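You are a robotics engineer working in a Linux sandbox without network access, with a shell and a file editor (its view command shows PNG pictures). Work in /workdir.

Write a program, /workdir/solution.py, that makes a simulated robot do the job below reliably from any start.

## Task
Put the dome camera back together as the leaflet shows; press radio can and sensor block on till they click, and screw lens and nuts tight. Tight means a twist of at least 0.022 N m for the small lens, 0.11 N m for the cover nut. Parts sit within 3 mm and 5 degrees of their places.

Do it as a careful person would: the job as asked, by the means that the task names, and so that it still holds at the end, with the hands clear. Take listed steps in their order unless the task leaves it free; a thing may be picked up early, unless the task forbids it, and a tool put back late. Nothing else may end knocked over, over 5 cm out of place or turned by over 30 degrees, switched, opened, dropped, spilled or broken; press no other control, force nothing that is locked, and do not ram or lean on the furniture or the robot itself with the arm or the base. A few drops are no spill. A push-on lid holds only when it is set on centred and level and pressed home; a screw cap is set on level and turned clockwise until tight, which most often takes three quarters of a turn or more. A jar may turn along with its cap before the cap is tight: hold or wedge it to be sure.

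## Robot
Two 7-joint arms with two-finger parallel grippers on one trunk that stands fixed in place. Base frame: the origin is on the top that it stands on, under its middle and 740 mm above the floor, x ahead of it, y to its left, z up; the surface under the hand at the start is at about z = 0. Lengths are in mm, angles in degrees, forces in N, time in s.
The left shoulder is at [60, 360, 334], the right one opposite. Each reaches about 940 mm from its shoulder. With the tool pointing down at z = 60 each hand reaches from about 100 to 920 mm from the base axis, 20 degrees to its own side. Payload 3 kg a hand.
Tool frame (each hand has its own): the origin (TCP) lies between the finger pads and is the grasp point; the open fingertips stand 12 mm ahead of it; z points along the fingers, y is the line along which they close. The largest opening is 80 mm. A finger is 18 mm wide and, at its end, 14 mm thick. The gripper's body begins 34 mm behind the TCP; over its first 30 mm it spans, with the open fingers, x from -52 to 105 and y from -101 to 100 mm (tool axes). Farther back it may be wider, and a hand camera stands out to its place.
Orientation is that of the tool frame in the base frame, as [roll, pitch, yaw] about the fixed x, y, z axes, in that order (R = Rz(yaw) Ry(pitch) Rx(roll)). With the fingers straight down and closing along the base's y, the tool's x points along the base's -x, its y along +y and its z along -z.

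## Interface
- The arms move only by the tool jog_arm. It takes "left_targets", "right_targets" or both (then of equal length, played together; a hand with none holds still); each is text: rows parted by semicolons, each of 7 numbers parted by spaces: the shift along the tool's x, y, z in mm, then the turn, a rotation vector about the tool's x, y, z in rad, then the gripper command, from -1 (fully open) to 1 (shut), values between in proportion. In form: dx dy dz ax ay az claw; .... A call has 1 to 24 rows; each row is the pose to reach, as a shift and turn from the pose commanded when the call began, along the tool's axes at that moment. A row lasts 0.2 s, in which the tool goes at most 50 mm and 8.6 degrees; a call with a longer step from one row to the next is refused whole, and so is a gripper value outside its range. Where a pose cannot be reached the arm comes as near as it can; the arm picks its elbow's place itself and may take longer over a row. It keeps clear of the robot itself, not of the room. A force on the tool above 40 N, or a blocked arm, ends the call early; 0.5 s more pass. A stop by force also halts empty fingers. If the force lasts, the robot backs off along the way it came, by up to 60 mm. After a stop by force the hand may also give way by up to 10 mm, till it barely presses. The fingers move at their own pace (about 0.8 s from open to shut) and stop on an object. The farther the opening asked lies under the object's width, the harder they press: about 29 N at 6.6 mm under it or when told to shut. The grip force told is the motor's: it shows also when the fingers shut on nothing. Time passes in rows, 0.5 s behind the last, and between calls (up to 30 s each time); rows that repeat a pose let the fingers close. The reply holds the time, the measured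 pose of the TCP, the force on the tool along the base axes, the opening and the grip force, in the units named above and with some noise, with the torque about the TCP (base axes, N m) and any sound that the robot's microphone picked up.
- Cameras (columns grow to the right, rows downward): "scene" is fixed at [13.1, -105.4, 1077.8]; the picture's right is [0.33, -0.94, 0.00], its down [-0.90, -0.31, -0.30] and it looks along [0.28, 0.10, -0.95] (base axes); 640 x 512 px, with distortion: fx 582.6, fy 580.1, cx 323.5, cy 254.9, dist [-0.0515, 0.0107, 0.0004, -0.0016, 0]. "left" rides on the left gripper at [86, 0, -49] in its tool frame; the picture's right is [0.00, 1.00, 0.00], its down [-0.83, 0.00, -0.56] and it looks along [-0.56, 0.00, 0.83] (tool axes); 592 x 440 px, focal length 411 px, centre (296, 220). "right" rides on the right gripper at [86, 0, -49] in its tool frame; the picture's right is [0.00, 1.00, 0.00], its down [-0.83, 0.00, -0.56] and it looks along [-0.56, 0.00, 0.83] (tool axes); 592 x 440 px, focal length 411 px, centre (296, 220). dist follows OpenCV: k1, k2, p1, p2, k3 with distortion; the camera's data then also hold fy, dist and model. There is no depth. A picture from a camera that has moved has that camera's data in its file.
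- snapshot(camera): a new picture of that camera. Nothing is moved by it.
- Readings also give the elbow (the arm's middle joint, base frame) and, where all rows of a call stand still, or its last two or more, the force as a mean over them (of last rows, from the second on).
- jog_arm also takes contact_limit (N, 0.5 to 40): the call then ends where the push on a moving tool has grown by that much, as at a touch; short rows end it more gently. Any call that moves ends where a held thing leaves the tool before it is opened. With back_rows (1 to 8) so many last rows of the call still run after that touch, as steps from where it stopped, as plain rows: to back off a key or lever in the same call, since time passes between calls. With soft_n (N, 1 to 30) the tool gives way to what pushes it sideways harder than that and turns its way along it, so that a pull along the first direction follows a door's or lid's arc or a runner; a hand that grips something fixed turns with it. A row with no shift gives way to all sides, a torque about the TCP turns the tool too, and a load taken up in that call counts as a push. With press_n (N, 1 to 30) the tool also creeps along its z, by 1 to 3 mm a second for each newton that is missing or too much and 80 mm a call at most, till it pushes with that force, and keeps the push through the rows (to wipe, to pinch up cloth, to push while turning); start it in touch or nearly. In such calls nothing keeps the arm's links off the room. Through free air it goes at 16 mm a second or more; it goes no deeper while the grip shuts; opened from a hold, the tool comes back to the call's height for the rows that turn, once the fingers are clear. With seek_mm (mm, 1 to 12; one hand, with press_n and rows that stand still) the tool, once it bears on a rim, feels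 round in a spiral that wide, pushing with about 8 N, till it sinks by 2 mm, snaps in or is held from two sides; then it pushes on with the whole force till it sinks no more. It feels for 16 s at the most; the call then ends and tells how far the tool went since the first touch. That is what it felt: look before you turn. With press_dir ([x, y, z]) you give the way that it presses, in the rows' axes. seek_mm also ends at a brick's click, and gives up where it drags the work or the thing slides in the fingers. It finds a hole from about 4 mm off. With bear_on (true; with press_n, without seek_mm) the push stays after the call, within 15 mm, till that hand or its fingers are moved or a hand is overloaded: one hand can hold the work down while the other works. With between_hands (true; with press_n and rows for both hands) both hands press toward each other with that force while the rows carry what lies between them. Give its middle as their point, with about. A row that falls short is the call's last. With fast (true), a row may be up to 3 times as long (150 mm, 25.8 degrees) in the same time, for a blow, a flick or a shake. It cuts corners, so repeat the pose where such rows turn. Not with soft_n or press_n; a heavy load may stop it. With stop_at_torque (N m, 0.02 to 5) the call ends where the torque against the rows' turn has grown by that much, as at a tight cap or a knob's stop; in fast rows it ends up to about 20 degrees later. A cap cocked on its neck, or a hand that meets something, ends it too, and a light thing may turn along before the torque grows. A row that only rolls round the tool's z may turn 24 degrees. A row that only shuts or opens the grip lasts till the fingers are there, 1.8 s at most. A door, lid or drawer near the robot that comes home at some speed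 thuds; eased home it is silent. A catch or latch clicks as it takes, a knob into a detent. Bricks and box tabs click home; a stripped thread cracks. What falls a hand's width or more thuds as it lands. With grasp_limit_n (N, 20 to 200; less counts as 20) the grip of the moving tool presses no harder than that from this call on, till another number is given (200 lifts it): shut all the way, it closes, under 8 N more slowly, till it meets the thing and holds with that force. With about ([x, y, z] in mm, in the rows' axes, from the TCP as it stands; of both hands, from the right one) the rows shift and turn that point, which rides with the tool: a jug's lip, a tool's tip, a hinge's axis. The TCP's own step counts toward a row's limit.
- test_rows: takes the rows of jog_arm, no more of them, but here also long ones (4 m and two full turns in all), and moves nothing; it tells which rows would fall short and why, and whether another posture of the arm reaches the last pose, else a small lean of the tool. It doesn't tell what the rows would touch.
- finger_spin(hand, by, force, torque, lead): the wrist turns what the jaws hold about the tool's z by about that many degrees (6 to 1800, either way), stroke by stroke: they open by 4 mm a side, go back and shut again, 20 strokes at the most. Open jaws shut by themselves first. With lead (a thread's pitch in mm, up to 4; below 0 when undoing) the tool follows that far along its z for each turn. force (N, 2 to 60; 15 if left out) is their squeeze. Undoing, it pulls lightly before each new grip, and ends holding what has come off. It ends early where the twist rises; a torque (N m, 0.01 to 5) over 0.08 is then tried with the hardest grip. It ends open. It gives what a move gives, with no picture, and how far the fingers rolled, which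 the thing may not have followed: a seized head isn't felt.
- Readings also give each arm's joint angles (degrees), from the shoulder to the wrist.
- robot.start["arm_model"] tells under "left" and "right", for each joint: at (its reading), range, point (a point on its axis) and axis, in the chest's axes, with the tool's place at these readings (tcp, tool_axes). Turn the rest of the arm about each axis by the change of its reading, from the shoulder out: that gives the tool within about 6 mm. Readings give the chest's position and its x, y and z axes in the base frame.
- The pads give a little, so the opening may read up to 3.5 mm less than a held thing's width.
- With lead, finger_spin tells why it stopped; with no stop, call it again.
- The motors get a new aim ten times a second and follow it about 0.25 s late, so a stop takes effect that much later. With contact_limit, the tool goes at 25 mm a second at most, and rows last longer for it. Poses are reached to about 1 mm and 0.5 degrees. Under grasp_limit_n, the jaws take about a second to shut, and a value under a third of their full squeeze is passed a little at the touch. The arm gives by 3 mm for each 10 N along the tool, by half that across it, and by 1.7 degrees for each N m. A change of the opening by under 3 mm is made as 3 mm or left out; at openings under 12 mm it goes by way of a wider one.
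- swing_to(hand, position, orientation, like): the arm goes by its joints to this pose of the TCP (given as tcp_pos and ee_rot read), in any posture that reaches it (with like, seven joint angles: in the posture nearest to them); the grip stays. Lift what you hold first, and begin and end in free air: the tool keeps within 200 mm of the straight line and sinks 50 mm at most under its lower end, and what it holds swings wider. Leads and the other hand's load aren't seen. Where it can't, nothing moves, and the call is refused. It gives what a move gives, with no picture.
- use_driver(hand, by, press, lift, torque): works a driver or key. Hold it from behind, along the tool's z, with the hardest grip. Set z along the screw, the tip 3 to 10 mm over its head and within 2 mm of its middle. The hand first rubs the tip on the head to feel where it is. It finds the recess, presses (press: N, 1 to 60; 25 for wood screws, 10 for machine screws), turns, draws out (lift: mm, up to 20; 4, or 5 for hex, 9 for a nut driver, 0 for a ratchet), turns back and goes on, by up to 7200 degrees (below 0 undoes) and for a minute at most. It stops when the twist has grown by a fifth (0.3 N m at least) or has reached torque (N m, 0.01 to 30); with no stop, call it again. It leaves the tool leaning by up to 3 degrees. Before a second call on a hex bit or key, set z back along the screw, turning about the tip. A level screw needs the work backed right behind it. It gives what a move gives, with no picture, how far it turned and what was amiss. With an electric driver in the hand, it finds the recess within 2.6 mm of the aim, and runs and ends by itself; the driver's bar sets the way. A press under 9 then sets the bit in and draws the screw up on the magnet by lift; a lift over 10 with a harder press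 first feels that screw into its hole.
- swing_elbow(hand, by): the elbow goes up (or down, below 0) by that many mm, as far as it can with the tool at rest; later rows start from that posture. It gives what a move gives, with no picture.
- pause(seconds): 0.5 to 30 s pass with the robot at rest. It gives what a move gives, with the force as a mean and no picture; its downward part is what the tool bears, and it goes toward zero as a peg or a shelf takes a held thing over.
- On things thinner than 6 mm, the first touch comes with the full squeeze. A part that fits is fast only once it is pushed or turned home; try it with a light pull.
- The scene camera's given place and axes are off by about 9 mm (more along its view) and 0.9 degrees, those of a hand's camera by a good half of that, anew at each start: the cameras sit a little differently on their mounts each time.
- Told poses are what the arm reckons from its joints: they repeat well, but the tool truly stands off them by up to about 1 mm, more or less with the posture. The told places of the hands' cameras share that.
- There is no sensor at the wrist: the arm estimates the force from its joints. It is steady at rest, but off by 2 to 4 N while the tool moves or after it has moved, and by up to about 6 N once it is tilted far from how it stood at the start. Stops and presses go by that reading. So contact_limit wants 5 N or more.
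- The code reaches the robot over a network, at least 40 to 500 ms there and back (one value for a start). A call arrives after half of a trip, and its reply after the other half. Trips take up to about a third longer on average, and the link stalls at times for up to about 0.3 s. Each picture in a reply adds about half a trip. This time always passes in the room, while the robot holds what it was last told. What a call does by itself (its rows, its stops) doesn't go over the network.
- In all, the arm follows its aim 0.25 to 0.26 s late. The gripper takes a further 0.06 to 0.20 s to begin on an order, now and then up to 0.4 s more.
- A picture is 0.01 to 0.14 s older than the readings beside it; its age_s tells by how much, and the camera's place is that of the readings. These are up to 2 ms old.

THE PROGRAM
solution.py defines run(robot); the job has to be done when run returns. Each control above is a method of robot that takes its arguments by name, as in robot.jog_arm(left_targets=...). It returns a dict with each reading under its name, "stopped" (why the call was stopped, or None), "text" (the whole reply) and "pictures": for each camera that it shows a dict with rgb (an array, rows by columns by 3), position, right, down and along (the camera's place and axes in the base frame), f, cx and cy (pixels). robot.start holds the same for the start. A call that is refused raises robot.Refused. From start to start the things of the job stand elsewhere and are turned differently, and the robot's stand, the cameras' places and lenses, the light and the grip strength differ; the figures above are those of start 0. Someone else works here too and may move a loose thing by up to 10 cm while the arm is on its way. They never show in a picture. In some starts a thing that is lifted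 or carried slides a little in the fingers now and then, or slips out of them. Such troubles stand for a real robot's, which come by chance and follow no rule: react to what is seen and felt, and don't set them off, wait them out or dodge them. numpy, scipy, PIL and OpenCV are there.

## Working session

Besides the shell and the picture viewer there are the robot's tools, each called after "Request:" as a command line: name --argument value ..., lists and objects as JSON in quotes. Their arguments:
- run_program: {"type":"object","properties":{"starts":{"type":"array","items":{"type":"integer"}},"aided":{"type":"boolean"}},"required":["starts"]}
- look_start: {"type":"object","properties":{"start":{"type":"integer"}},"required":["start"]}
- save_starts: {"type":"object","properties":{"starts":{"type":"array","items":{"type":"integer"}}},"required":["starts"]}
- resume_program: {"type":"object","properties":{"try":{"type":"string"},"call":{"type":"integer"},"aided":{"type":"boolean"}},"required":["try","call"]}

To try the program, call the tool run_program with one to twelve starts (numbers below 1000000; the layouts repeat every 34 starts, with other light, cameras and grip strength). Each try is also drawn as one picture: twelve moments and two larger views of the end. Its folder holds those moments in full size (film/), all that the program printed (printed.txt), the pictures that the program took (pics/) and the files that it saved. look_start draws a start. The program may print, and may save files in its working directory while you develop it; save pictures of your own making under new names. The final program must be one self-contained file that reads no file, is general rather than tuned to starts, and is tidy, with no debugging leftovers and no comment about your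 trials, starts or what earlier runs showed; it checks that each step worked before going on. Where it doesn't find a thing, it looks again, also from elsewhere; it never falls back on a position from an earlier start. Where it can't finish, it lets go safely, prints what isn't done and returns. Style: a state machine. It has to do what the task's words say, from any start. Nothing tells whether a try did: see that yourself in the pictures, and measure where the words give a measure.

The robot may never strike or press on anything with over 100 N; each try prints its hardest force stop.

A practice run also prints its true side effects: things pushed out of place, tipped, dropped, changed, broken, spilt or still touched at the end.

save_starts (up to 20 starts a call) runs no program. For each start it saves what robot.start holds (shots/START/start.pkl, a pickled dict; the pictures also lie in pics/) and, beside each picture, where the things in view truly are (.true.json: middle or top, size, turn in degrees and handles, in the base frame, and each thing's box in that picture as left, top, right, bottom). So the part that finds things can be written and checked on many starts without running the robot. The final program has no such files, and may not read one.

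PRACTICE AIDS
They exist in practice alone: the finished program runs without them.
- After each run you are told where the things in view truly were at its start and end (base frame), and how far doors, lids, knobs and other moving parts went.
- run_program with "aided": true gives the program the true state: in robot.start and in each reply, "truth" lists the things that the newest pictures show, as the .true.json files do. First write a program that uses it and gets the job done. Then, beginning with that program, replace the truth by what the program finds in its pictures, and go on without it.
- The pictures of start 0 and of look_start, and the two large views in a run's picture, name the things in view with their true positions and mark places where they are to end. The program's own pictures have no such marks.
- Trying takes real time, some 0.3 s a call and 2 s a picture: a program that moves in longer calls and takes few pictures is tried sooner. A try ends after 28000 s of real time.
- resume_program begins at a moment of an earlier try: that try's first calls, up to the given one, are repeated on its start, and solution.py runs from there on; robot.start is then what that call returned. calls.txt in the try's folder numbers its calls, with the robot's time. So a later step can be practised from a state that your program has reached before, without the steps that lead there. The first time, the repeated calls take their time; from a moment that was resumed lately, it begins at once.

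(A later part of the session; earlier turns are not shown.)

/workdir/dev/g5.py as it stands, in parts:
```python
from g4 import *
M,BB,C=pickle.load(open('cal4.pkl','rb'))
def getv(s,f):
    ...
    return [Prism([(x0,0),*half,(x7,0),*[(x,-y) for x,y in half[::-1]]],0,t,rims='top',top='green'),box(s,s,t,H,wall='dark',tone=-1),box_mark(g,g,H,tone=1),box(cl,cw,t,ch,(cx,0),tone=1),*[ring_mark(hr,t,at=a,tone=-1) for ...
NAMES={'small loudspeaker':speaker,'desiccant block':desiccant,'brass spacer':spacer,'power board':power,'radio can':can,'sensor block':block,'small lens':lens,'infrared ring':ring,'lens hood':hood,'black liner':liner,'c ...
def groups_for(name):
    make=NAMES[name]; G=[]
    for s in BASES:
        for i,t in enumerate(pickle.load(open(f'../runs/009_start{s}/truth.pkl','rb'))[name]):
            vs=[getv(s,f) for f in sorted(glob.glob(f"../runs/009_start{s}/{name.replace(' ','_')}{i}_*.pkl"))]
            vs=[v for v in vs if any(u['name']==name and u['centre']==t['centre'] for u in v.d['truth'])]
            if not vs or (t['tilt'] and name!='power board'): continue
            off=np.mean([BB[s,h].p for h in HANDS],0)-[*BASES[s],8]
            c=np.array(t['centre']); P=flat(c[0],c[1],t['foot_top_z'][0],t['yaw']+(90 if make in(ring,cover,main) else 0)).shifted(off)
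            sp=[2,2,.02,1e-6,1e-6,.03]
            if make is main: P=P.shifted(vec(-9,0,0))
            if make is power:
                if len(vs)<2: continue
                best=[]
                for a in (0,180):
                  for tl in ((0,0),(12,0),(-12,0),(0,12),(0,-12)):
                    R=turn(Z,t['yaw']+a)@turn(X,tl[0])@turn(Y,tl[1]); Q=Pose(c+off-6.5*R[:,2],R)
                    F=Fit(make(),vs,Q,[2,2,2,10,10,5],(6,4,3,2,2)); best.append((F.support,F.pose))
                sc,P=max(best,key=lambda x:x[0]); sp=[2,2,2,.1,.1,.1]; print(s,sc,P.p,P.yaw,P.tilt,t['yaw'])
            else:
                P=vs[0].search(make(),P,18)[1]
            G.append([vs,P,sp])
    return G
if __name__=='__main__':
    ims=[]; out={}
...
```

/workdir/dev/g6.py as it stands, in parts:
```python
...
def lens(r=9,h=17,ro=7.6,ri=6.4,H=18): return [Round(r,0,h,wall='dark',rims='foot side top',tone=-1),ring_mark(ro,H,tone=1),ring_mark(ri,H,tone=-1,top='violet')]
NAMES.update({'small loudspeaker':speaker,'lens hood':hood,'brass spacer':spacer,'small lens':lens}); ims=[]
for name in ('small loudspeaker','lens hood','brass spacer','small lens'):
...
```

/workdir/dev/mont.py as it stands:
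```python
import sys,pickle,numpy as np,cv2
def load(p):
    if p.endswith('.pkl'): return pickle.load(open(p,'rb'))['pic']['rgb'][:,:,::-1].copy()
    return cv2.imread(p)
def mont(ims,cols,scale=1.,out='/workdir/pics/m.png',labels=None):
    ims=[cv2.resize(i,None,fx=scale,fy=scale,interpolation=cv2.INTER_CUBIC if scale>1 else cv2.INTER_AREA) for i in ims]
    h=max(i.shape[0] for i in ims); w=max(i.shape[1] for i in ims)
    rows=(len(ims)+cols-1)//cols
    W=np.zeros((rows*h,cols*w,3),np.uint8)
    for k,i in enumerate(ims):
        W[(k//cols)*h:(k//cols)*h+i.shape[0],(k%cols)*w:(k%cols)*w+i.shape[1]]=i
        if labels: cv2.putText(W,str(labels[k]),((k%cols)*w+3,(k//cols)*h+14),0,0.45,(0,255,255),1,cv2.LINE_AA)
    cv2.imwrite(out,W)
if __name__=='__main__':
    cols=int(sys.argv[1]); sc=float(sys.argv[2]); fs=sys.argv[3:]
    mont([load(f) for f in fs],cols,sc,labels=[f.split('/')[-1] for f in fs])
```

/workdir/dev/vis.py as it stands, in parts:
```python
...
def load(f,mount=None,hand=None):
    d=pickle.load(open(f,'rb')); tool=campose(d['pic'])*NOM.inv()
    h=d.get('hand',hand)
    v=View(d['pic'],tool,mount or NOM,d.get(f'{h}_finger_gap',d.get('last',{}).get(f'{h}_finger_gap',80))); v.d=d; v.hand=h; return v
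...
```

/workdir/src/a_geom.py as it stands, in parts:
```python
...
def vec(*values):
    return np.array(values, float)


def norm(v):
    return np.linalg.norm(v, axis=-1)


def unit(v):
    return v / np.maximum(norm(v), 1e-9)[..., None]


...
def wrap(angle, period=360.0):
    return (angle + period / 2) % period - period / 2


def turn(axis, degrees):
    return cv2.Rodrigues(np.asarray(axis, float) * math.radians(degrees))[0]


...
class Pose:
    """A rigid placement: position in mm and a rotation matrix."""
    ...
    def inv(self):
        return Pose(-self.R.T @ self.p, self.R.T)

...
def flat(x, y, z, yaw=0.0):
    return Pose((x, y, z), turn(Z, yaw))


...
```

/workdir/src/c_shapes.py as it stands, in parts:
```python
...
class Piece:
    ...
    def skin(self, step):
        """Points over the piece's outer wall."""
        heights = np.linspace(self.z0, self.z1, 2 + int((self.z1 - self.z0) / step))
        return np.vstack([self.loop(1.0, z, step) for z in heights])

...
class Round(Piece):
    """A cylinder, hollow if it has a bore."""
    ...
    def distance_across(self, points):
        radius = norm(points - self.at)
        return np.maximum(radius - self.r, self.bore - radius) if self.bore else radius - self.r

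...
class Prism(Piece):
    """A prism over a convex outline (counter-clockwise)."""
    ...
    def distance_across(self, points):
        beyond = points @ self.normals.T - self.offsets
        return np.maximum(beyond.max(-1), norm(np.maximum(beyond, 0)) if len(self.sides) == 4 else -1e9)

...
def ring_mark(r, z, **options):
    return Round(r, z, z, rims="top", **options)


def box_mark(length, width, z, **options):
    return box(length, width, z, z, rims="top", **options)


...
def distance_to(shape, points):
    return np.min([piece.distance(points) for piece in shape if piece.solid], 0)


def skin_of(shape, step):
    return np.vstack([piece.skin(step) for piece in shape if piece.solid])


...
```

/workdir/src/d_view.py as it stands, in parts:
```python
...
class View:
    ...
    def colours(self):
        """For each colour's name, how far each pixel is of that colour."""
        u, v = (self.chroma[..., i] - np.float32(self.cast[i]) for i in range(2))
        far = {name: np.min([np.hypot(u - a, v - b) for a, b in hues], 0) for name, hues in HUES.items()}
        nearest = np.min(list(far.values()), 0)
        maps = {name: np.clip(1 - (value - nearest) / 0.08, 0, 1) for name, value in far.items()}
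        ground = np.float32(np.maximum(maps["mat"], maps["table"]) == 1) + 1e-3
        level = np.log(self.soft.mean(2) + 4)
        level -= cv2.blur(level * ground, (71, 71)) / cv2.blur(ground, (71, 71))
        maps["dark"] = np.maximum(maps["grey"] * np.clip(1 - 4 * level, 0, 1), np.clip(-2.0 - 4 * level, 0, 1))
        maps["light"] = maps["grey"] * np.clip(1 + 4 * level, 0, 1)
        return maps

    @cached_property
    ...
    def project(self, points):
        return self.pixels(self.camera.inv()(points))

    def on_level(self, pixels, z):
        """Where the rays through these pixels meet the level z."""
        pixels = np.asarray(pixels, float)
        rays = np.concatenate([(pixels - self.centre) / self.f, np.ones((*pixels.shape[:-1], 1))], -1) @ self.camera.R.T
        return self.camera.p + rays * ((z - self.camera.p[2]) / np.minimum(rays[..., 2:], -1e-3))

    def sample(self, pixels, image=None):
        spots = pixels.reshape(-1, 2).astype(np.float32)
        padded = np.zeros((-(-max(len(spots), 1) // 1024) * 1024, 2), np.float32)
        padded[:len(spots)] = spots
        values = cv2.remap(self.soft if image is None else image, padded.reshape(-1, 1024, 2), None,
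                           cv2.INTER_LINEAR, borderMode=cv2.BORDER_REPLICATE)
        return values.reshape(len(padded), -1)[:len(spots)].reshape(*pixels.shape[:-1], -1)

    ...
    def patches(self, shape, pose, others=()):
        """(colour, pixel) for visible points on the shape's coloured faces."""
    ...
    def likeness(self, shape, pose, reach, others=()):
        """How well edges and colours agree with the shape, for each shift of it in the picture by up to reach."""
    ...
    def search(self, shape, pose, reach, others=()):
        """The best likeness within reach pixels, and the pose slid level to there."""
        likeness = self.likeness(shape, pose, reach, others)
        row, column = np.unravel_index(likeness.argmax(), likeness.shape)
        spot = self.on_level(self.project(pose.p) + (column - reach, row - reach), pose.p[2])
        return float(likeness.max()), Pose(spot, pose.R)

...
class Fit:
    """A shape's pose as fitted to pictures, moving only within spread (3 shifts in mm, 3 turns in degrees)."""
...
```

```bash
cd /workdir/src; cat > e_parts.py <<'E'


# ---------------------------------------------------------------- the kit

MAT_TOP = 8.0
STUDS = ((61, 0), (-35, 50), (-35, -50))


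class Kind:
    """A kind of part, standing on z = 0.

    symmetry is the turn after which it looks the same (0 if round). It is gripped by the section of its shape
    given as (length, width, z0, z1), with the fingertips at the height tips; jaws lists the closing directions
    that suit its place. perch is the height of the kit's holder for it.
    """

    def __init__(self, name, hue, symmetry, shape, section=None, tips=0.0, jaws=(0, 90), perch=0.0, tumbles=True):
        self.name, self.hue, self.symmetry, self.shape = name, hue, symmetry, shape
        self.section, self.tips, self.jaws, self.perch, self.tumbles = section, tips, jaws, perch, tumbles
        self.skin = skin_of(shape, 5.0)
        self.height, self.radius = self.skin[:, 2].max(), norm(self.skin[:, :2]).max()
        self.middle = vec(0, 0, self.height / 2)

    def resting(self, R, xy, level):
        """The pose with these axes that has its middle over xy and its lowest point at level."""
        return Pose(np.r_[(xy[:2] - (R @ self.middle)[:2]), level - (self.skin @ R[2]).min()], R)

    def attitudes(self, fallen):
        """Ways to stand upright, or else to lie on a side or upside down."""
        def spun(R, period):
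            return [turn(Z, yaw) @ R for yaw in np.arange(0, period or 1, min(15, 300 / self.radius))]

        if not fallen:
            return spun(np.eye(3), self.symmetry)
        sides = [turn(X, 90) @ turn(Z, roll) for roll in range(0, self.symmetry or 1, 90)] if self.tumbles else []
        return [R for side in sides for R in spun(side, 360)] + spun(turn(X, 180), self.symmetry)


BASE = Kind("dome base", "grey", 360, [
    Round(78, 0, 13.6, bore=70, rims=""), Round(72.7, 13.6, 16, bore=70, rims=""),
    Round(70, 0, 6, rims="", top="grey"),
    ring_mark(78, 13.6, tone=1), ring_mark(72.7, 13.6, tone=-1), ring_mark(70, 16, tone=1), ring_mark(70, 6, tone=1),
    *[Round(2.5, 6, 59, at=at, rims="foot side") for at in STUDS], *[ring_mark(1.5, 60, at=at) for at in STUDS],
    Round(16.6, 6, 10.5, bore=14.5, at=(-38, 0), rims="top foot", tone=1),
    box_mark(34.8, 22.9, 9.5, at=(14, -36), tone=1), box_mark(31.5, 19.5, 9.5, at=(14, -36), tone=-1),
    *[box(1.65, 22.9, 6, 9.5, at=(14 + side * 16.6, -36), rims="") for side in (-1, 1)],
    *[box(34.8, 1.7, 6, 9.5, at=(14, -36 + side * 10.6), rims="") for side in (-1, 1)],
    Round(4.7, 6, 8.5, at=(14, 2), tone=1), Round(2.5, 8.5, 14, at=(14, 2), tone=1),
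    Round(3.4, 6, 8.5, at=(14, 38), tone=1), Round(1.25, 8.5, 14, at=(14, 38), tone=1),
    box(21.3, 7.4, 6, 8.5, at=(14, 20), rims="top foot", tone=1)])
BASE_RIM = BASE.shape[:7]

SPEAKER = Kind("loudspeaker", "grey", 0, [
    Round(14, 0, 11.2, rims="side"), ring_mark(14, 11.2, tone=1), Round(12.3, 11.2, 12.1, rims="top", tone=-1, top="dark")],
    (27.5, 27.5, 0, 11), tips=5.7)
DESICCANT = Kind("desiccant block", "orange", 180, [box(29.8, 17.8, 0, 11.8, top="orange", wall="orange")],
                 (30, 18, 0, 12), tips=5)
POWER = Kind("power board", "blue", 360, [
    box(48, 30, 0, 1.6, rims="top", top="blue"), box(15.8, 17.8, 1.6, 12.7),
    box(19, 6.8, 1.6, 12.9, rims="top", tone=-1, top="dark"),
    *[Round(4, 12.7, 12.7, at=(0, side * 6.2), rims="", top="brass") for side in (-1, 1)],
    ring_mark(2.9, 1.6, at=(-18, 0), top="hole"), ring_mark(1.6, 1.6, at=(18, 0))],
    (19, 18, 2, 13), tips=4, jaws=(90,), tumbles=False)
SPACER = Kind("brass spacer", "brass", 0, [
    Round(6.3, 0, 20, bore=3, rims="", top="brass", wall="brass"), Round(6.3, 0, 20, clear=True),
    ring_mark(3.5, 20, tone=-1), ring_mark(3.2, 0, tone=1)], (12.7, 12.7, 4, 20), tips=12.5)
MAINBOARD = Kind("mainboard", "green", 360, [
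    Prism([(68, 3), (39.5, 31.5), (25.2, 43.5), (8.7, 49.6), (-36.9, 58), (-42.1, 53.2), (-50.3, 0),
           (-42.1, -53.2), (-36.9, -58), (8.7, -49.6), (25.2, -43.5), (39.5, -31.5), (68, -3)],
          0, 1.6, rims="top", top="green"),
    box(19.6, 19.6, 1.6, 10.8, tone=-1, wall="dark"), box_mark(12.5, 12.5, 10.8, tone=1),
    box(6, 12, 1.6, 6.6, at=(-39, 0), tone=1), *[ring_mark(2.9, 1.6, at=at, tone=-1) for at in STUDS]],
    (19.8, 19.8, 2, 11), tips=3.2, perch=6.4, tumbles=False)
BLOCK = Kind("sensor block", "teal", 90, [box(27.9, 27.9, 0, 13.8, top="teal", wall="teal"), Round(6, 13.8, 20, top="dark")],
             (28, 28, 0, 14), tips=3.5)
CAN = Kind("radio can", "grey", 180, [box(17.8, 11.8, 0, 12.8, rims="foot side"), box_mark(17.8, 11.8, 12.8, tone=1, top="light")],
           (18, 12, 0, 13), tips=3.5)
LENS = Kind("small lens", "grey", 0, [
    Round(8.9, 0, 17.5, wall="dark"), ring_mark(7.6, 18, tone=1), ring_mark(6.4, 18, tone=-1, top="violet")],
    (18, 18, 0, 18), tips=5)
RING = Kind("infrared ring", "red", 30, [
    Round(20.8, 0, 6.2, bore=10, top="red", wall="red"),
    *[ring_mark(1.6, 7.5, at=(turn(Z, angle) @ X)[:2] * 17.5, tone=1) for angle in range(0, 360, 30)]],
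    (42, 42, 0, 6), tips=-1, jaws=(0, 15), perch=6.6, tumbles=False)
HOOD = Kind("lens hood", "grey", 0, [
    Round(13.9, 0, 8.7, clear=True), Round(13.9, 0, 8.7, bore=9.6, rims="", top="grey", wall="dark"),
    ring_mark(10.1, 8.7, tone=-1)], (28, 28, 0, 9), tips=2.8)
LINER = Kind("black liner", "grey", 0, [
    Round(29.2, 0, 14.1, clear=True), Round(29.2, 0, 14.1, bore=21.9, rims="", wall="dark"),
    Round(24.6, 14.1, 22.2, bore=21.9, rims="top side", top="dark")], (49.4, 49.4, 14, 22), tips=15.5)
BUBBLE = Kind("clear bubble", "grey", 0, [
    Round(29.8, 0, 2, bore=25.7, rims="top", tone=1, top="grey"),
    *[Round(r, z0, z1, rims="", clear=True) for r, z0, z1 in ((27, 2, 22), (25, 22, 30), (19, 30, 36), (12, 36, 39))]],
    (54, 54, 2, 16), tips=4, tumbles=False)
COVER = Kind("dome cover", "grey", 360, [
    Round(77.9, 0, 34.2, rims="foot side", clear=True), Round(77.9, 0, 34.2, bore=27.5, rims="", top="grey"),
    ring_mark(77.9, 34.2, tone=1), Round(29.8, 34.2, 43.9, bore=27.5, wall="dark"),
    *[ring_mark(3, 34.2, at=at, tone=-1) for at in STUDS]],
    (59.6, 59.6, 34, 44), tips=35.7, jaws=range(0, 180, 15), tumbles=False)
NUT = Kind("cover nut", "grey", 0, [
    Round(7, 0, 3.2, rims="foot side"), Round(9.8, 3.2, 14.1, top="grey"),
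    ring_mark(2.7, 14.1, tone=-1, top="hole"), ring_mark(2.7, 0, tone=1)], (19.8, 19.8, 3, 14), tips=4.5)
PEG = Kind("holder peg", "grey", 0, [Round(8, 0, 4, rims="top", tone=1, top="light")], tumbles=False)
KINDS = (SPEAKER, DESICCANT, POWER, SPACER, MAINBOARD, BLOCK, CAN, LENS, RING, HOOD, LINER, BUBBLE, COVER, NUT)


class Thing:
    """A part in the room; score tells how surely it was recognised."""

    def __init__(self, kind, pose, score=1.0):
        self.kind, self.pose, self.score = kind, pose, score

    @property
    def middle(self):
        return self.pose(self.kind.middle)

    @property
    def body(self):
        return self.kind.shape, self.pose


class Step:
    """One part's place on its host. It begins to engage entry mm above that place; fixing is how it is made fast."""

    def __init__(self, kind, host, place, entry, fixing=None):
        self.kind, self.host, self.place, self.entry, self.fixing = kind, host, place, entry, fixing


STEPS = [
    Step(SPEAKER, BASE, flat(-38, 0, 6), 4.5),
    Step(DESICCANT, BASE, flat(14, -36, 6), 3.5),
    Step(POWER, BASE, flat(14, 20, 8.5, 90), 6.5),
    *[Step(SPACER, BASE, flat(*at, 6), 54) for at in STUDS],
    Step(MAINBOARD, BASE, flat(0, 0, 26), 34),
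    Step(BLOCK, MAINBOARD, flat(0, 0, 1.6), 9.2, "click"),
    Step(CAN, MAINBOARD, flat(-39, 0, 1.6, 90), 5, "click"),
    Step(LENS, BLOCK, flat(0, 0, 13.8), 6.2, "screw"),
    Step(RING, LENS, flat(0, 0, 0), 18),
    Step(HOOD, LENS, flat(0, 0, 6.2), 12),
    Step(LINER, MAINBOARD, flat(0, 0, 1.6), 32),
    Step(BUBBLE, LINER, flat(0, 0, 14.1), 18),
    Step(COVER, BASE, flat(0, 0, 13.6), 68),
    *[Step(NUT, COVER, flat(*at, 34.2), 12.2, "screw") for at in STUDS]]
E
python3 - <<'E'
s=open('d_view.py').read()
s=s.replace('''        maps["light"] = maps["grey"] * np.clip(1 + 4 * level, 0, 1)
''','''        maps["light"] = maps["grey"] * np.clip(1 + 4 * level, 0, 1)
        maps["hole"] = np.maximum(np.maximum(maps["mat"], maps["table"]), maps["dark"])
''')
open('d_view.py','w').write(s)
E
cat > f_room.py <<'E'


# ---------------------------------------------------------------- the room

# Fixed to the robot's stand: the camera post with its bracket, and the feet of the arms.
STAND = [Round(52, 0, 46), box(190, 62, 40, 104, at=(-15, 0)),
         *[box(188, 186, 0, 20, at=(-6, y)) for y in (-360, 360)],
         *[box(150, 150, 0, 70, at=(-20, y)) for y in (-360, 360)],
         *[Round(r, 0, z, at=(60, y)) for r, z in ((76, 40), (68, 100), (60, 300)) for y in (-360, 360)]]
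# Fixed to the kit board, about the dome base: the board itself and its holders.
MAT = [box(330, 810, -MAT_TOP, 0, at=(55, 0))]
HOLDERS = [box(24, 26, 0, 5, at=(-55, 130)), Round(8, 0, 11, at=(-55, -135)), Round(8, 0, 4, at=(10, -135))]


class Room:
    """What the arms have to keep clear of: furniture, the parts fitted so far and the loose ones."""

    def __init__(self):
        self.board = None
        self.fitted, self.loose = [], []

    def level(self, point):
        return MAT_TOP * float(MAT[0].distance_across(self.board.inv()(point)[:2]) < 0)

    def ceiling(self):
        """The height that clears all parts."""
        return max([68.0] + [thing.pose.p[2] + thing.kind.height for thing in self.fitted]) if self.board else 290.0

    def furniture_distance(self, points):
        z = points[..., 2]
        post = np.hypot(points[..., 0] + 0.2 * np.maximum(z - 100, 0), points[..., 1]) - 24
        distances = [post, distance_to(STAND[:2], points)]
        if self.board:
            x, y, _ = np.moveaxis(self.board.inv()(points), -1, 0)
            leaflet = np.maximum.reduce([(229 - x) * 0.878 + z * 0.479, np.abs(y) - 213, z - 268])
            distances += [leaflet, y + 640, 435 - x]
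        return np.min(distances, 0)

    def clearance(self, points, without=None):
        """How far the nearest of the points is from the table and all that stands on it, up to 10 mm."""
        nearest = min(10.0, points[:, 2].min(), self.furniture_distance(points).min())
        low = points[points[:, 2] < self.ceiling() + 10]
        bodies = [(STAND[2:], Pose()), (MAT + HOLDERS, self.board)]
        bodies += [thing.body for thing in self.fitted + self.loose if thing is not without and len(low)
                   and norm(low[:, :2] - thing.middle[:2]).min() < thing.kind.radius + 20]
        for shape, pose in bodies if len(low) else ():
            nearest = min(nearest, distance_to(shape, pose.inv()(low)).min())
        return nearest

    def open_ground(self, points):
        """Which points lie on the table, off the stand and the leaflet."""
        x, y, _ = self.board.inv()(points).T
        return ((x > -375) & (x < 420) & (np.abs(y) < 640) & ((x < 229) | (np.abs(y) > 215))
                & (distance_to(STAND, points * (1, 1, 0) + Z) > 3))


# ---------------------------------------------------------------- recognising parts

def hue_peaks(kind, view):
    """Pixels where a patch of the kind's colour and size lies on bare ground, best first."""
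    centre = view.on_level(view.centre, MAT_TOP + kind.height / 2)
    size = max(3, round(0.8 * kind.radius * view.f / norm(centre - view.camera.p))) | 1
    own = view.colours[kind.hue] if kind.hue != "grey" else np.maximum.reduce(
        [view.colours[name] for name in ("grey", "dark", "violet")])
    own = own[::2, ::2]
    inner, outer = cv2.blur(own, (size, size)), cv2.blur(own, (2 * size + 1,) * 2)
    response = cv2.GaussianBlur(np.sqrt(np.maximum(inner, 0)) * (1 - (4 * outer - inner) / 3), (0, 0), size / 6)
    rows, columns = np.nonzero((response >= cv2.dilate(response, np.ones((size, size)))) & (response > 0.3))
    order = np.argsort(-response[rows, columns])
    return 2.0 * np.c_[columns, rows][order]


def crossing(views, points):
    """The point nearest to the rays from each view through its point."""
    weights = [np.eye(3) - 0.999 * np.outer(ray, ray) for ray in (unit(p - v.camera.p) for v, p in zip(views, points))]
    return np.linalg.solve(sum(weights), sum(w @ p for w, p in zip(weights, points)))


def match(kind, views, R, middle, reach, others):
    """(likeness, pose) of the kind with these axes, with its middle sought within reach mm in each view."""
    pose = Pose(middle - R @ kind.middle, R)
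    found = [view.search(kind.shape, pose, round(reach * view.f / norm(middle - view.camera.p)) + 2, others)
             for view in views]
    return np.mean([score for score, _ in found]), Pose(crossing(views, [p.p for _, p in found]), R)


def likeness_of(kind, views, pose, others):
    return float(np.mean([view.likeness(kind.shape, pose, 0, others)[0, 0] for view in views]))


def laid_level(kind, view, pose, level):
    """The pose set square on the level, slid along the view's ray."""
    axis = np.abs(pose.R[2]).argmax() if kind.symmetry else 2
    up = pose.R[:, axis] * np.sign(pose.R[2, axis])
    wanted = Z if kind.symmetry or up[2] > 0.7 else unit(up * (1, 1, 0))
    R = cv2.Rodrigues(unit(np.cross(up, wanted)) * math.acos(np.clip(up @ wanted, -1, 1)))[0] @ pose.R
    height = kind.resting(R, pose.p, level)(kind.middle)[2]
    return kind.resting(R, view.on_level(view.project(pose(kind.middle)), height), level)


def recognise(kind, views, spot, level, reach, others=(), fallen=False, tilted=False):
    """The best Thing of this kind near the spot: upright, or else also fallen over, or also tilted."""
    seeds = kind.attitudes(False) + (kind.attitudes(True) if fallen else [])
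    found = sorted((match(kind, views, R, kind.resting(R, spot, level)(kind.middle), reach, others) for R in seeds),
                   key=lambda pair: -pair[0])
    things = []
    for score, pose in found[:3 if fallen or kind.symmetry == 360 else 1]:
        for angle in (24, 12, 12) if tilted else ():
            nearby = [match(kind, views, turn(axis, side * angle) @ pose.R, pose(kind.middle), 4, others)
                      for axis in (X, Y, Z, unit(X + Y), unit(X - Y)) for side in (-1, 1)]
            score, pose = max([(score, pose), *nearby], key=lambda pair: pair[0])
        spread = (2, 2, 2, 8, 8, 8) if tilted else (2, 2, 0, 0, 0, 6)
        pose = Fit(kind.shape, views, pose, spread, (4, 3, 2), others).pose
        things.append(Thing(kind, pose, likeness_of(kind, views, pose, others)))
    return max(things, key=lambda thing: thing.score)
E
cd ../dev; cat > t7.py <<'E'
from vis import *
import os
M,BB,C=pickle.load(open('cal4.pkl','rb'))
NM={'small loudspeaker':SPEAKER,'desiccant block':DESICCANT,'brass spacer':SPACER,'power board':POWER,'radio can':CAN,'sensor block':BLOCK,'small lens':LENS,'infrared ring':RING,'lens hood':HOOD,'black liner':LINER,'clear bubble':BUBBLE,'dome cover':COVER,'cover nut':NUT,'camera mainboard':MAINBOARD}
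def getv(s,f):
    v=load(f); v.camera=v.tool*M[s,v.hand]; v.cast=C[s,v.hand]; return v
if __name__=='__main__':
  H={}
  for name,K in NM.items():
    o=''; t0=time.time()
    for s in (0,5,17,23):
        for i,t in enumerate(pickle.load(open(f'../runs/009_start{s}/truth.pkl','rb'))[name]):
            vs=[getv(s,f) for f in sorted(glob.glob(f"../runs/009_start{s}/{name.replace(' ','_')}{i}_*.pkl"))][:2]
            vs=[v for v in vs if any(u['name']==name and u['centre']==t['centre'] for u in v.d['truth'])]
            if not vs: continue
            c=np.array(t['centre']); lev=t['foot_top_z'][0]+(4 if 0<t['tilt']<80 else 0)
            th=recognise(K,vs,c+[3,-3,0],lev,8,fallen=t['tilt']>0,tilted=t['tilt']>0)
            o+=f" {th.score:.2f}/{norm(th.middle-c):.1f}"+(f"(T{t['tilt']}:{th.pose.tilt:.0f},{len(vs)})" if t['tilt'] else '')+(f"[{wrap(th.pose.yaw-t['yaw'],K.symmetry):.0f}]" if K.symmetry==360 else '')
            for v in vs:
                for col,px in v.patches(K.shape,th.pose): H.setdefault((K.name,col),[]).append(np.r_[v.sample(px[None],v.chroma)[0]-v.cast,v.sample(px[None],v.colours[col])[0]])
    print(name,round(time.time()-t0,1),o)
  for k,a in H.items(): a=np.array(a); print(k,np.percentile(a[:,:2],[10,50,90],0).T.round(2).tolist(),a[:,2].mean().round(2))
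E
python3 t7.py
```

```text
small loudspeaker 0.7  0.90/1.1 0.89/1.3 0.82/1.2 0.90/1.2
desiccant block 0.8  0.88/1.1(T23:23,1) 0.83/1.0 0.71/1.7
brass spacer 1.8  0.65/0.4 0.56/0.4 0.51/0.6 0.56/1.1 0.73/0.8 0.76/0.9 0.69/1.7 0.70/1.2 0.77/1.4 0.53/1.9(T90:91,2)
power board 4.5  0.76/1.1(T10:10,2)[-180] 0.73/1.7(T15:12,2)[-178] 0.81/1.6(T17:16,2)[-179]
radio can 0.9  0.68/1.5 0.59/1.9 0.66/0.9 0.59/1.2
sensor block 0.8  0.47/1.4 0.52/0.9 0.54/1.5 0.50/1.6
small lens 0.7  0.57/1.5 0.62/0.9 0.60/1.0 0.63/1.3
infrared ring 0.7  0.64/1.3 0.62/1.1 0.70/0.8 0.70/1.3
lens hood 0.7  0.75/1.3 0.62/0.8 0.63/1.2 0.68/1.0
black liner 0.8  0.24/1.6 0.31/1.0 0.27/1.3 0.44/1.2
clear bubble 0.7  0.84/2.0 0.82/0.9 0.74/1.1 0.85/1.7
dome cover 3.6  0.58/1.7[-145] 0.63/2.1[90] 0.78/1.2[90] 0.77/1.3[90]
cover nut 0.5  0.80/0.3 0.24/3.4(T90:90,1) 0.75/1.4
camera mainboard 3.8  0.32/8.0[89] 0.24/7.8[88] 0.47/9.7[90] 0.46/9.0[91]
('loudspeaker', 'dark') [[0.01, 0.04, 0.07], [-0.1, -0.06, -0.01]] 0.98
('desiccant block', 'orange') [[0.56, 0.68, 0.74], [-1.22, -1.04, -0.71]] 0.94
('brass spacer', 'brass') [[-0.12, 0.23, 0.39], [-1.16, -1.03, -0.52]] 0.78
('power board', 'blue') [[-0.7, -0.29, 0.02], [0.07, 0.49, 0.72]] 0.76
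('power board', 'dark') [[0.01, 0.06, 0.12], [-0.16, -0.05, 0.01]] 0.96
('power board', 'brass') [[0.21, 0.25, 0.29], [-1.52, -1.32, -0.95]] 0.98
('power board', 'hole') [[-0.36, -0.17, 0.17], [-0.13, 0.03, 0.5]] 1.0
('radio can', 'light') [[-0.01, 0.03, 0.06], [-0.12, -0.07, -0.01]] 1.0
('sensor block', 'teal') [[-0.79, -0.63, -0.32], [-0.16, -0.06, 0.01]] 0.77
('sensor block', 'dark') [[0.0, 0.05, 0.09], [-0.11, -0.07, -0.01]] 1.0
('small lens', 'dark') [[-0.24, -0.17, -0.08], [-0.2, -0.16, -0.1]] 0.6
('small lens', 'violet') [[0.08, 0.18, 0.25], [0.32, 0.56, 0.71]] 0.8
('infrared ring', 'red') [[0.1, 0.57, 0.88], [-0.2, -0.04, 0.03]] 0.72
('lens hood', 'grey') [[-0.01, 0.0, 0.02], [-0.01, 0.01, 0.02]] 1.0
('lens hood', 'dark') [[-0.15, -0.06, -0.01], [-0.12, -0.06, 0.0]] 0.91
('black liner', 'dark') [[-0.22, -0.06, 0.05], [-0.18, -0.11, -0.03]] 0.5
('clear bubble', 'grey') [[-0.13, -0.05, -0.01], [-0.05, 0.01, 0.06]] 0.97
('dome cover', 'grey') [[0.0, 0.03, 0.06], [-0.1, -0.07, -0.04]] 1.0
('dome cover', 'dark') [[-0.0, 0.03, 0.06], [-0.07, -0.04, -0.01]] 0.19
('cover nut', 'grey') [[0.03, 0.07, 0.09], [-0.15, -0.08, -0.04]] 0.98
('cover nut', 'hole') [[-0.3, 0.0, 0.29], [-0.35, -0.1, 0.06]] 0.8
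('mainboard', 'green') [[-0.94, -0.69, -0.24], [-0.65, -0.52, -0.22]] 0.76
('mainboard', 'dark') [[-0.78, -0.37, -0.16], [-0.55, -0.35, -0.19]] 0.61
```

```bash
cd /workdir; ls -la . src dev | head -100; wc -l src/*.py; cat src/a_geom.py src/b_arm.py
```

```text
.:
total 56
drwxr-xr-x  8 agent agent  4096 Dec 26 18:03 .
drwxr-xr-x 22 root  root   4096 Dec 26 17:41 ..
drwxr-xr-x  2 agent agent  4096 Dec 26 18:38 dev
drwxr-xr-x  2 agent agent  4096 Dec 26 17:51 pics
drwxr-xr-x 20 agent agent  4096 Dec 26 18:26 runs
drwxr-xr-x 36 agent agent  4096 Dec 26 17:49 shots
-rw-r--r--  1 agent agent 17348 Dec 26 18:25 solution.py
drwxr-xr-x  2 agent agent  4096 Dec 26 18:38 src
drwxr-xr-x  3 agent agent  4096 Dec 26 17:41 start0
-rw-r--r--  1 agent agent   648 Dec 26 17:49 summ.py

dev:
total 148
drwxr-xr-x 2 agent agent 4096 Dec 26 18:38 .
drwxr-xr-x 8 agent agent 4096 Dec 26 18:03 ..
-rw-r--r-- 1 agent agent 1444 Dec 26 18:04 arm0.py
-rw-r--r-- 1 agent agent 1708 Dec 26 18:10 cal0.pkl
-rw-r--r-- 1 agent agent 1796 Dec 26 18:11 cal1.pkl
-rw-r--r-- 1 agent agent 3522 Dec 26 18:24 cal3.pkl
-rw-r--r-- 1 agent agent 3424 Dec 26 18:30 cal4.pkl
-rw-r--r-- 1 agent agent  709 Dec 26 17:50 e1.py
-rw-r--r-- 1 agent agent 1764 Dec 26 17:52 e2.py
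-rw-r--r-- 1 agent agent 1452 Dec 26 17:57 e3.py
-rw-r--r-- 1 agent agent 1237 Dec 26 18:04 e4.py
-rw-r--r-- 1 agent agent 1106 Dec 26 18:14 e5.py
-rw-r--r-- 1 agent agent 1654 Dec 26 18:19 e6.py
-rw-r--r-- 1 agent agent 1167 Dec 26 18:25 e7.py
-rw-r--r-- 1 agent agent 2359 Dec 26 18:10 g1.py
-rw-r--r-- 1 agent agent 1784 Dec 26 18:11 g2.py
-rw-r--r-- 1 agent agent  840 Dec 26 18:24 g3.py
-rw-r--r-- 1 agent agent 2845 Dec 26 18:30 g4.py
-rw-r--r-- 1 agent agent 6317 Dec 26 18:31 g5.py
-rw-r--r-- 1 agent agent  966 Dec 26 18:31 g6.py
-rw-r--r-- 1 agent agent  683 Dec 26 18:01 geo.py
-rw-r--r-- 1 agent agent 1981 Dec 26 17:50 lib0.py
-rw-r--r-- 1 agent agent 2117 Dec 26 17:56 lib1.py
-rw-r--r-- 1 agent agent 1777 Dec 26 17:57 lib2.py
-rw-r--r-- 1 agent agent 5581 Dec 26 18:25 lib3.py
-rw-r--r-- 1 agent agent  938 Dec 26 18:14 lib4.py
-rw-r--r-- 1 agent agent  910 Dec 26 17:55 mont.py
-rw-r--r-- 1 agent agent  867 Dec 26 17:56 t1.py
-rw-r--r-- 1 agent agent  692 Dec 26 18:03 t2.py
-rw-r--r-- 1 agent agent  731 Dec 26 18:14 t3.py
-rw-r--r-- 1 agent agent  557 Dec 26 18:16 t4.py
-rw-r--r-- 1 agent agent  860 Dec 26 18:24 t5.py
-rw-r--r-- 1 agent agent  961 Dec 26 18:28 t6.py
-rw-r--r-- 1 agent agent 1673 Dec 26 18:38 t7.py
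-rw-r--r-- 1 agent agent 3129 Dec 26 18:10 vis.py

src:
total 56
drwxr-xr-x 2 agent agent  4096 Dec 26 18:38 .
drwxr-xr-x 8 agent agent  4096 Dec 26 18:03 ..
-rw-r--r-- 1 agent agent  2310 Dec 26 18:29 a_geom.py
-rw-r--r-- 1 agent agent  5946 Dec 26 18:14 b_arm.py
-rw-r--r-- 1 agent agent  7071 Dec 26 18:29 c_shapes.py
-rw-r--r-- 1 agent agent 11499 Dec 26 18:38 d_view.py
-rw-r--r-- 1 agent agent  7998 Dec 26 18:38 e_parts.py
-rw-r--r-- 1 agent agent  6286 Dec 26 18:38 f_room.py
   90 src/a_geom.py
  115 src/b_arm.py
  164 src/c_shapes.py
  209 src/d_view.py
  143 src/e_parts.py
  115 src/f_room.py
  836 total
import math
from functools import cached_property

import cv2
import numpy as np
from scipy.spatial.transform import Rotation

HANDS = ("left", "right")
X, Y, Z = np.eye(3)


# ---------------------------------------------------------------- geometry

def vec(*values):
    return np.array(values, float)


def norm(v):
    return np.linalg.norm(v, axis=-1)


def unit(v):
    return v / np.maximum(norm(v), 1e-9)[..., None]


def dot(a, b):
    return (a * b).sum(-1)


def wrap(angle, period=360.0):
    return (angle + period / 2) % period - period / 2


def turn(axis, degrees):
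    return cv2.Rodrigues(np.asarray(axis, float) * math.radians(degrees))[0]


def rotvec(R):
    return Rotation.from_matrix(R).as_rotvec()


class Pose:
    """A rigid placement: position in mm and a rotation matrix."""

    def __init__(self, p=(0, 0, 0), R=None):
        self.p = np.array(p, float)
        self.R = np.eye(3) if R is None else np.array(R, float)

    def __mul__(self, other):
        return Pose(self.p + self.R @ other.p, self.R @ other.R)

    def __call__(self, points):
        return np.asarray(points, float) @ self.R.T + self.p

    def inv(self):
        return Pose(-self.R.T @ self.p, self.R.T)

    def shifted(self, by):
        return Pose(self.p + by, self.R)

    def ahead(self, mm):
        return self.shifted(mm * self.R[:, 2])

    def nudged(self, step):
        """Shifted by step[:3] and turned about its own origin by step[3:] (rad), in the parent's axes."""
        return Pose(self.p + step[:3], cv2.Rodrigues(np.array(step[3:6], float))[0] @ self.R)

    def angle_to(self, other):
        return math.degrees(norm(rotvec(self.R.T @ other.R)))

    @property
    def yaw(self):
        return math.degrees(math.atan2(self.R[1, 0] - self.R[0, 1], self.R[0, 0] + self.R[1, 1]))

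    @property
    def tilt(self):
        return math.degrees(math.acos(np.clip(self.R[2, 2], -1, 1)))


def flat(x, y, z, yaw=0.0):
    return Pose((x, y, z), turn(Z, yaw))


def pointing_down(yaw=0.0, pitch=0.0):
    """Tool axes with the fingers down; the hand's camera faces along yaw, and pitch lifts it."""
    return turn(Z, yaw) @ turn(Y, pitch) @ np.diag([-1.0, 1.0, -1.0])


def grid(xs, ys, zs):
    return np.stack(np.meshgrid(xs, ys, zs, indexing="ij"), -1).reshape(-1, 3).astype(float)


# ---------------------------------------------------------------- arm model

UPPER_ARM, FOREARM, ELBOW_STEP, WRIST_STEP, HAND_LENGTH = 316.0, 384.0, 82.5, 88.0, 207.0
FINGERTIP = 12.0

# Balls (x, y, z, radius) that cover the gripper's body and the wrist, in tool axes.
HAND_BALLS = np.vstack([
    np.c_[grid([-9, 9], np.linspace(-89, 89, 12), [-47]), np.full(24, 13.5)],
    np.c_[grid([0], np.linspace(-78, 78, 7), [-76]), np.full(7, 26.0)],
    np.c_[grid([-42], [-10, 10], [-52, -72]), np.full(4, 13.0)],
    np.c_[grid([0], [-68, 68], [-130]), np.full(2, 30.0)],
    [[88, 0, -52, 20], [72, 0, -72, 14], [50, 0, -88, 14], [0, 0, -138, 47], [0, 0, -192, 48], [0, 0, -242, 48]]])


def finger_balls(gap):
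    """Balls that cover both fingers at this opening, in tool axes."""
    rows = [(4, 8.5, 3.6), (10, 8.5, 3.6), (4, 2, 4), (11, 2, 4), (5, -6, 5), (13, -6, 5),
            (6, -16, 6), (16, -16, 6), (7, -27, 7), (19, -27, 7)]
    return np.array([(x * (9.5 - r), side * (gap / 2 + y), z, r)
                     for y, z, r in rows for x in (-1, 0, 1) for side in (-1, 1)])


def signed_angle(axis, a, b):
    return np.degrees(np.arctan2(dot(np.cross(a, b), axis), dot(a, b)))


class Arm:
    """Forward and closed-form inverse kinematics of one arm, and the balls that cover it."""

    def __init__(self, model, chest):
        self.at = np.array(model["at"], float)
        self.range = np.array(model["range"], float)
        self.points = chest(model["point"])
        self.axes = unit(np.array(model["axis"]) @ chest.R.T)
        self.tool = chest * Pose(model["tcp"], Rotation.from_matrix(np.array(model["tool_axes"]).T).as_matrix())
        self.shoulder = self.points[0]
        self.side = float(np.sign(self.axes[0, 2]))
        self.zero = self.at - self._angles(list(self.axes), self.tool.R[:, 0])

    @staticmethod
    def _angles(axes, tool_x):
        chain = [X, *axes, tool_x]
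        return np.stack([signed_angle(chain[i + 1], chain[i], chain[i + 2]) for i in range(7)], -1)

    def frames(self, q):
        """Joint points, joint axes, TCP and tool axes for each row of joint angles."""
        change = np.radians(np.atleast_2d(q) - self.at)
        R, t = np.tile(np.eye(3), (len(change), 1, 1)), np.zeros((len(change), 3))
        points, axes = [], []
        for i in range(7):
            points.append(R @ self.points[i] + t)
            axes.append(R @ self.axes[i])
            R = R @ Rotation.from_rotvec(change[:, i, None] * self.axes[i]).as_matrix()
            t = points[-1] - R @ self.points[i]
        return np.stack(points, 1), np.stack(axes, 1), R @ self.tool.p + t, R @ self.tool.R

    def pose(self, q):
        _, _, p, R = self.frames(q)
        return Pose(p[0], R[0])

    def postures(self, pose, margin=4.0):
        """Joint angles that reach the pose, spread over the arm's redundancy."""
        along = pose.R[:, 2]
        hub = pose.p - HAND_LENGTH * along
        first = unit(np.cross(along, np.cross(hub - self.shoulder, along)))
        swivel = np.radians(np.r_[0.01, 3:360:6.0])[:, None]
        out = np.cos(swivel) * first + np.sin(swivel) * np.cross(along, first)
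        out = np.vstack([out, out])
        branch = np.repeat([1.0, -1.0], len(swivel))
        reach = hub - WRIST_STEP * out - self.shoulder
        span, w, wrist_axis = norm(reach), unit(reach), np.cross(out, along)
        a, b = math.hypot(UPPER_ARM, ELBOW_STEP), math.hypot(FOREARM, ELBOW_STEP)
        with np.errstate(invalid="ignore", divide="ignore"):
            alpha = np.arccos((a * a + span ** 2 - b * b) / (2 * a * span)) + math.atan(ELBOW_STEP / UPPER_ARM)
            beta = np.arccos((b * b + span ** 2 - a * a) / (2 * b * span)) + math.atan(ELBOW_STEP / FOREARM)
            lean = dot(w, wrist_axis)
            e1 = unit(wrist_axis - lean[:, None] * w)
            c = -lean / np.tan(beta) / np.sqrt(1 - lean ** 2)
            m = c[:, None] * e1 + (branch * np.sqrt(1 - c * c))[:, None] * np.cross(w, e1)
        upper = np.cos(alpha)[:, None] * w - np.sin(alpha)[:, None] * m
        fore = np.cos(beta)[:, None] * w + np.sin(beta)[:, None] * m
        found = []
        for flip in (1, -1):
            axes = [self.side * Z, flip * unit(np.cross(Z, upper)), self.side * upper, np.cross(w, m),
                    self.side * fore, wrist_axis, self.side * along]
            middle = self.range.mean(1)
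            found.append(middle + wrap(self._angles(axes, pose.R[:, 0]) + self.zero - middle))
        q = np.vstack(found)
        q = q[np.isfinite(q).all(1)]
        return q[self.slack(q) >= margin]

    def slack(self, q):
        """Degrees left to the nearest joint stop."""
        return np.minimum(q - self.range[:, 0], self.range[:, 1] - q).min(-1)

    def balls(self, q, carried=HAND_BALLS):
        """Centres and radii of balls over the trunk end, the forearm and what rides on the tool."""
        P, W, tcp, R = self.frames(q)
        shoulder, elbow, wrist = P[:, 0], P[:, 3], P[:, 4]
        upper, fore, aside = self.side * W[:, 2], self.side * W[:, 4], self.side * W[:, 5]
        bar = unit(np.cross(fore, np.cross(aside, fore)))
        links = [(shoulder - drop * Z, r) for drop, r in ((320, 80), (280, 72), (240, 66), (200, 62), (160, 60), (120, 60), (70, 60))]
        links += [(shoulder + s * W[:, 1], 58) for s in (-62, 0, 62)]
        links += [(shoulder + s * upper, 58) for s in (70, 130, 190, 250)]
        links += [(elbow + s * W[:, 3], 55) for s in (-56, 0, 56)]
        links += [(wrist - s * fore + t * bar, r) for s, t, r in
                  ((300, 0, 57), (235, 0, 56), (180, 45, 44), (130, 75, 36), (75, 85, 34), (0, 75, 50), (0, 0, 52))]
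        centres = np.concatenate([np.stack([c for c, _ in links], 1),
                                  tcp[:, None] + carried[:, :3] @ R.transpose(0, 2, 1)], 1)
        return centres, np.r_[[r for _, r in links], carried[:, 3]]


TRUNK_END, FOREARM_END = slice(0, 12), slice(19, None)
```

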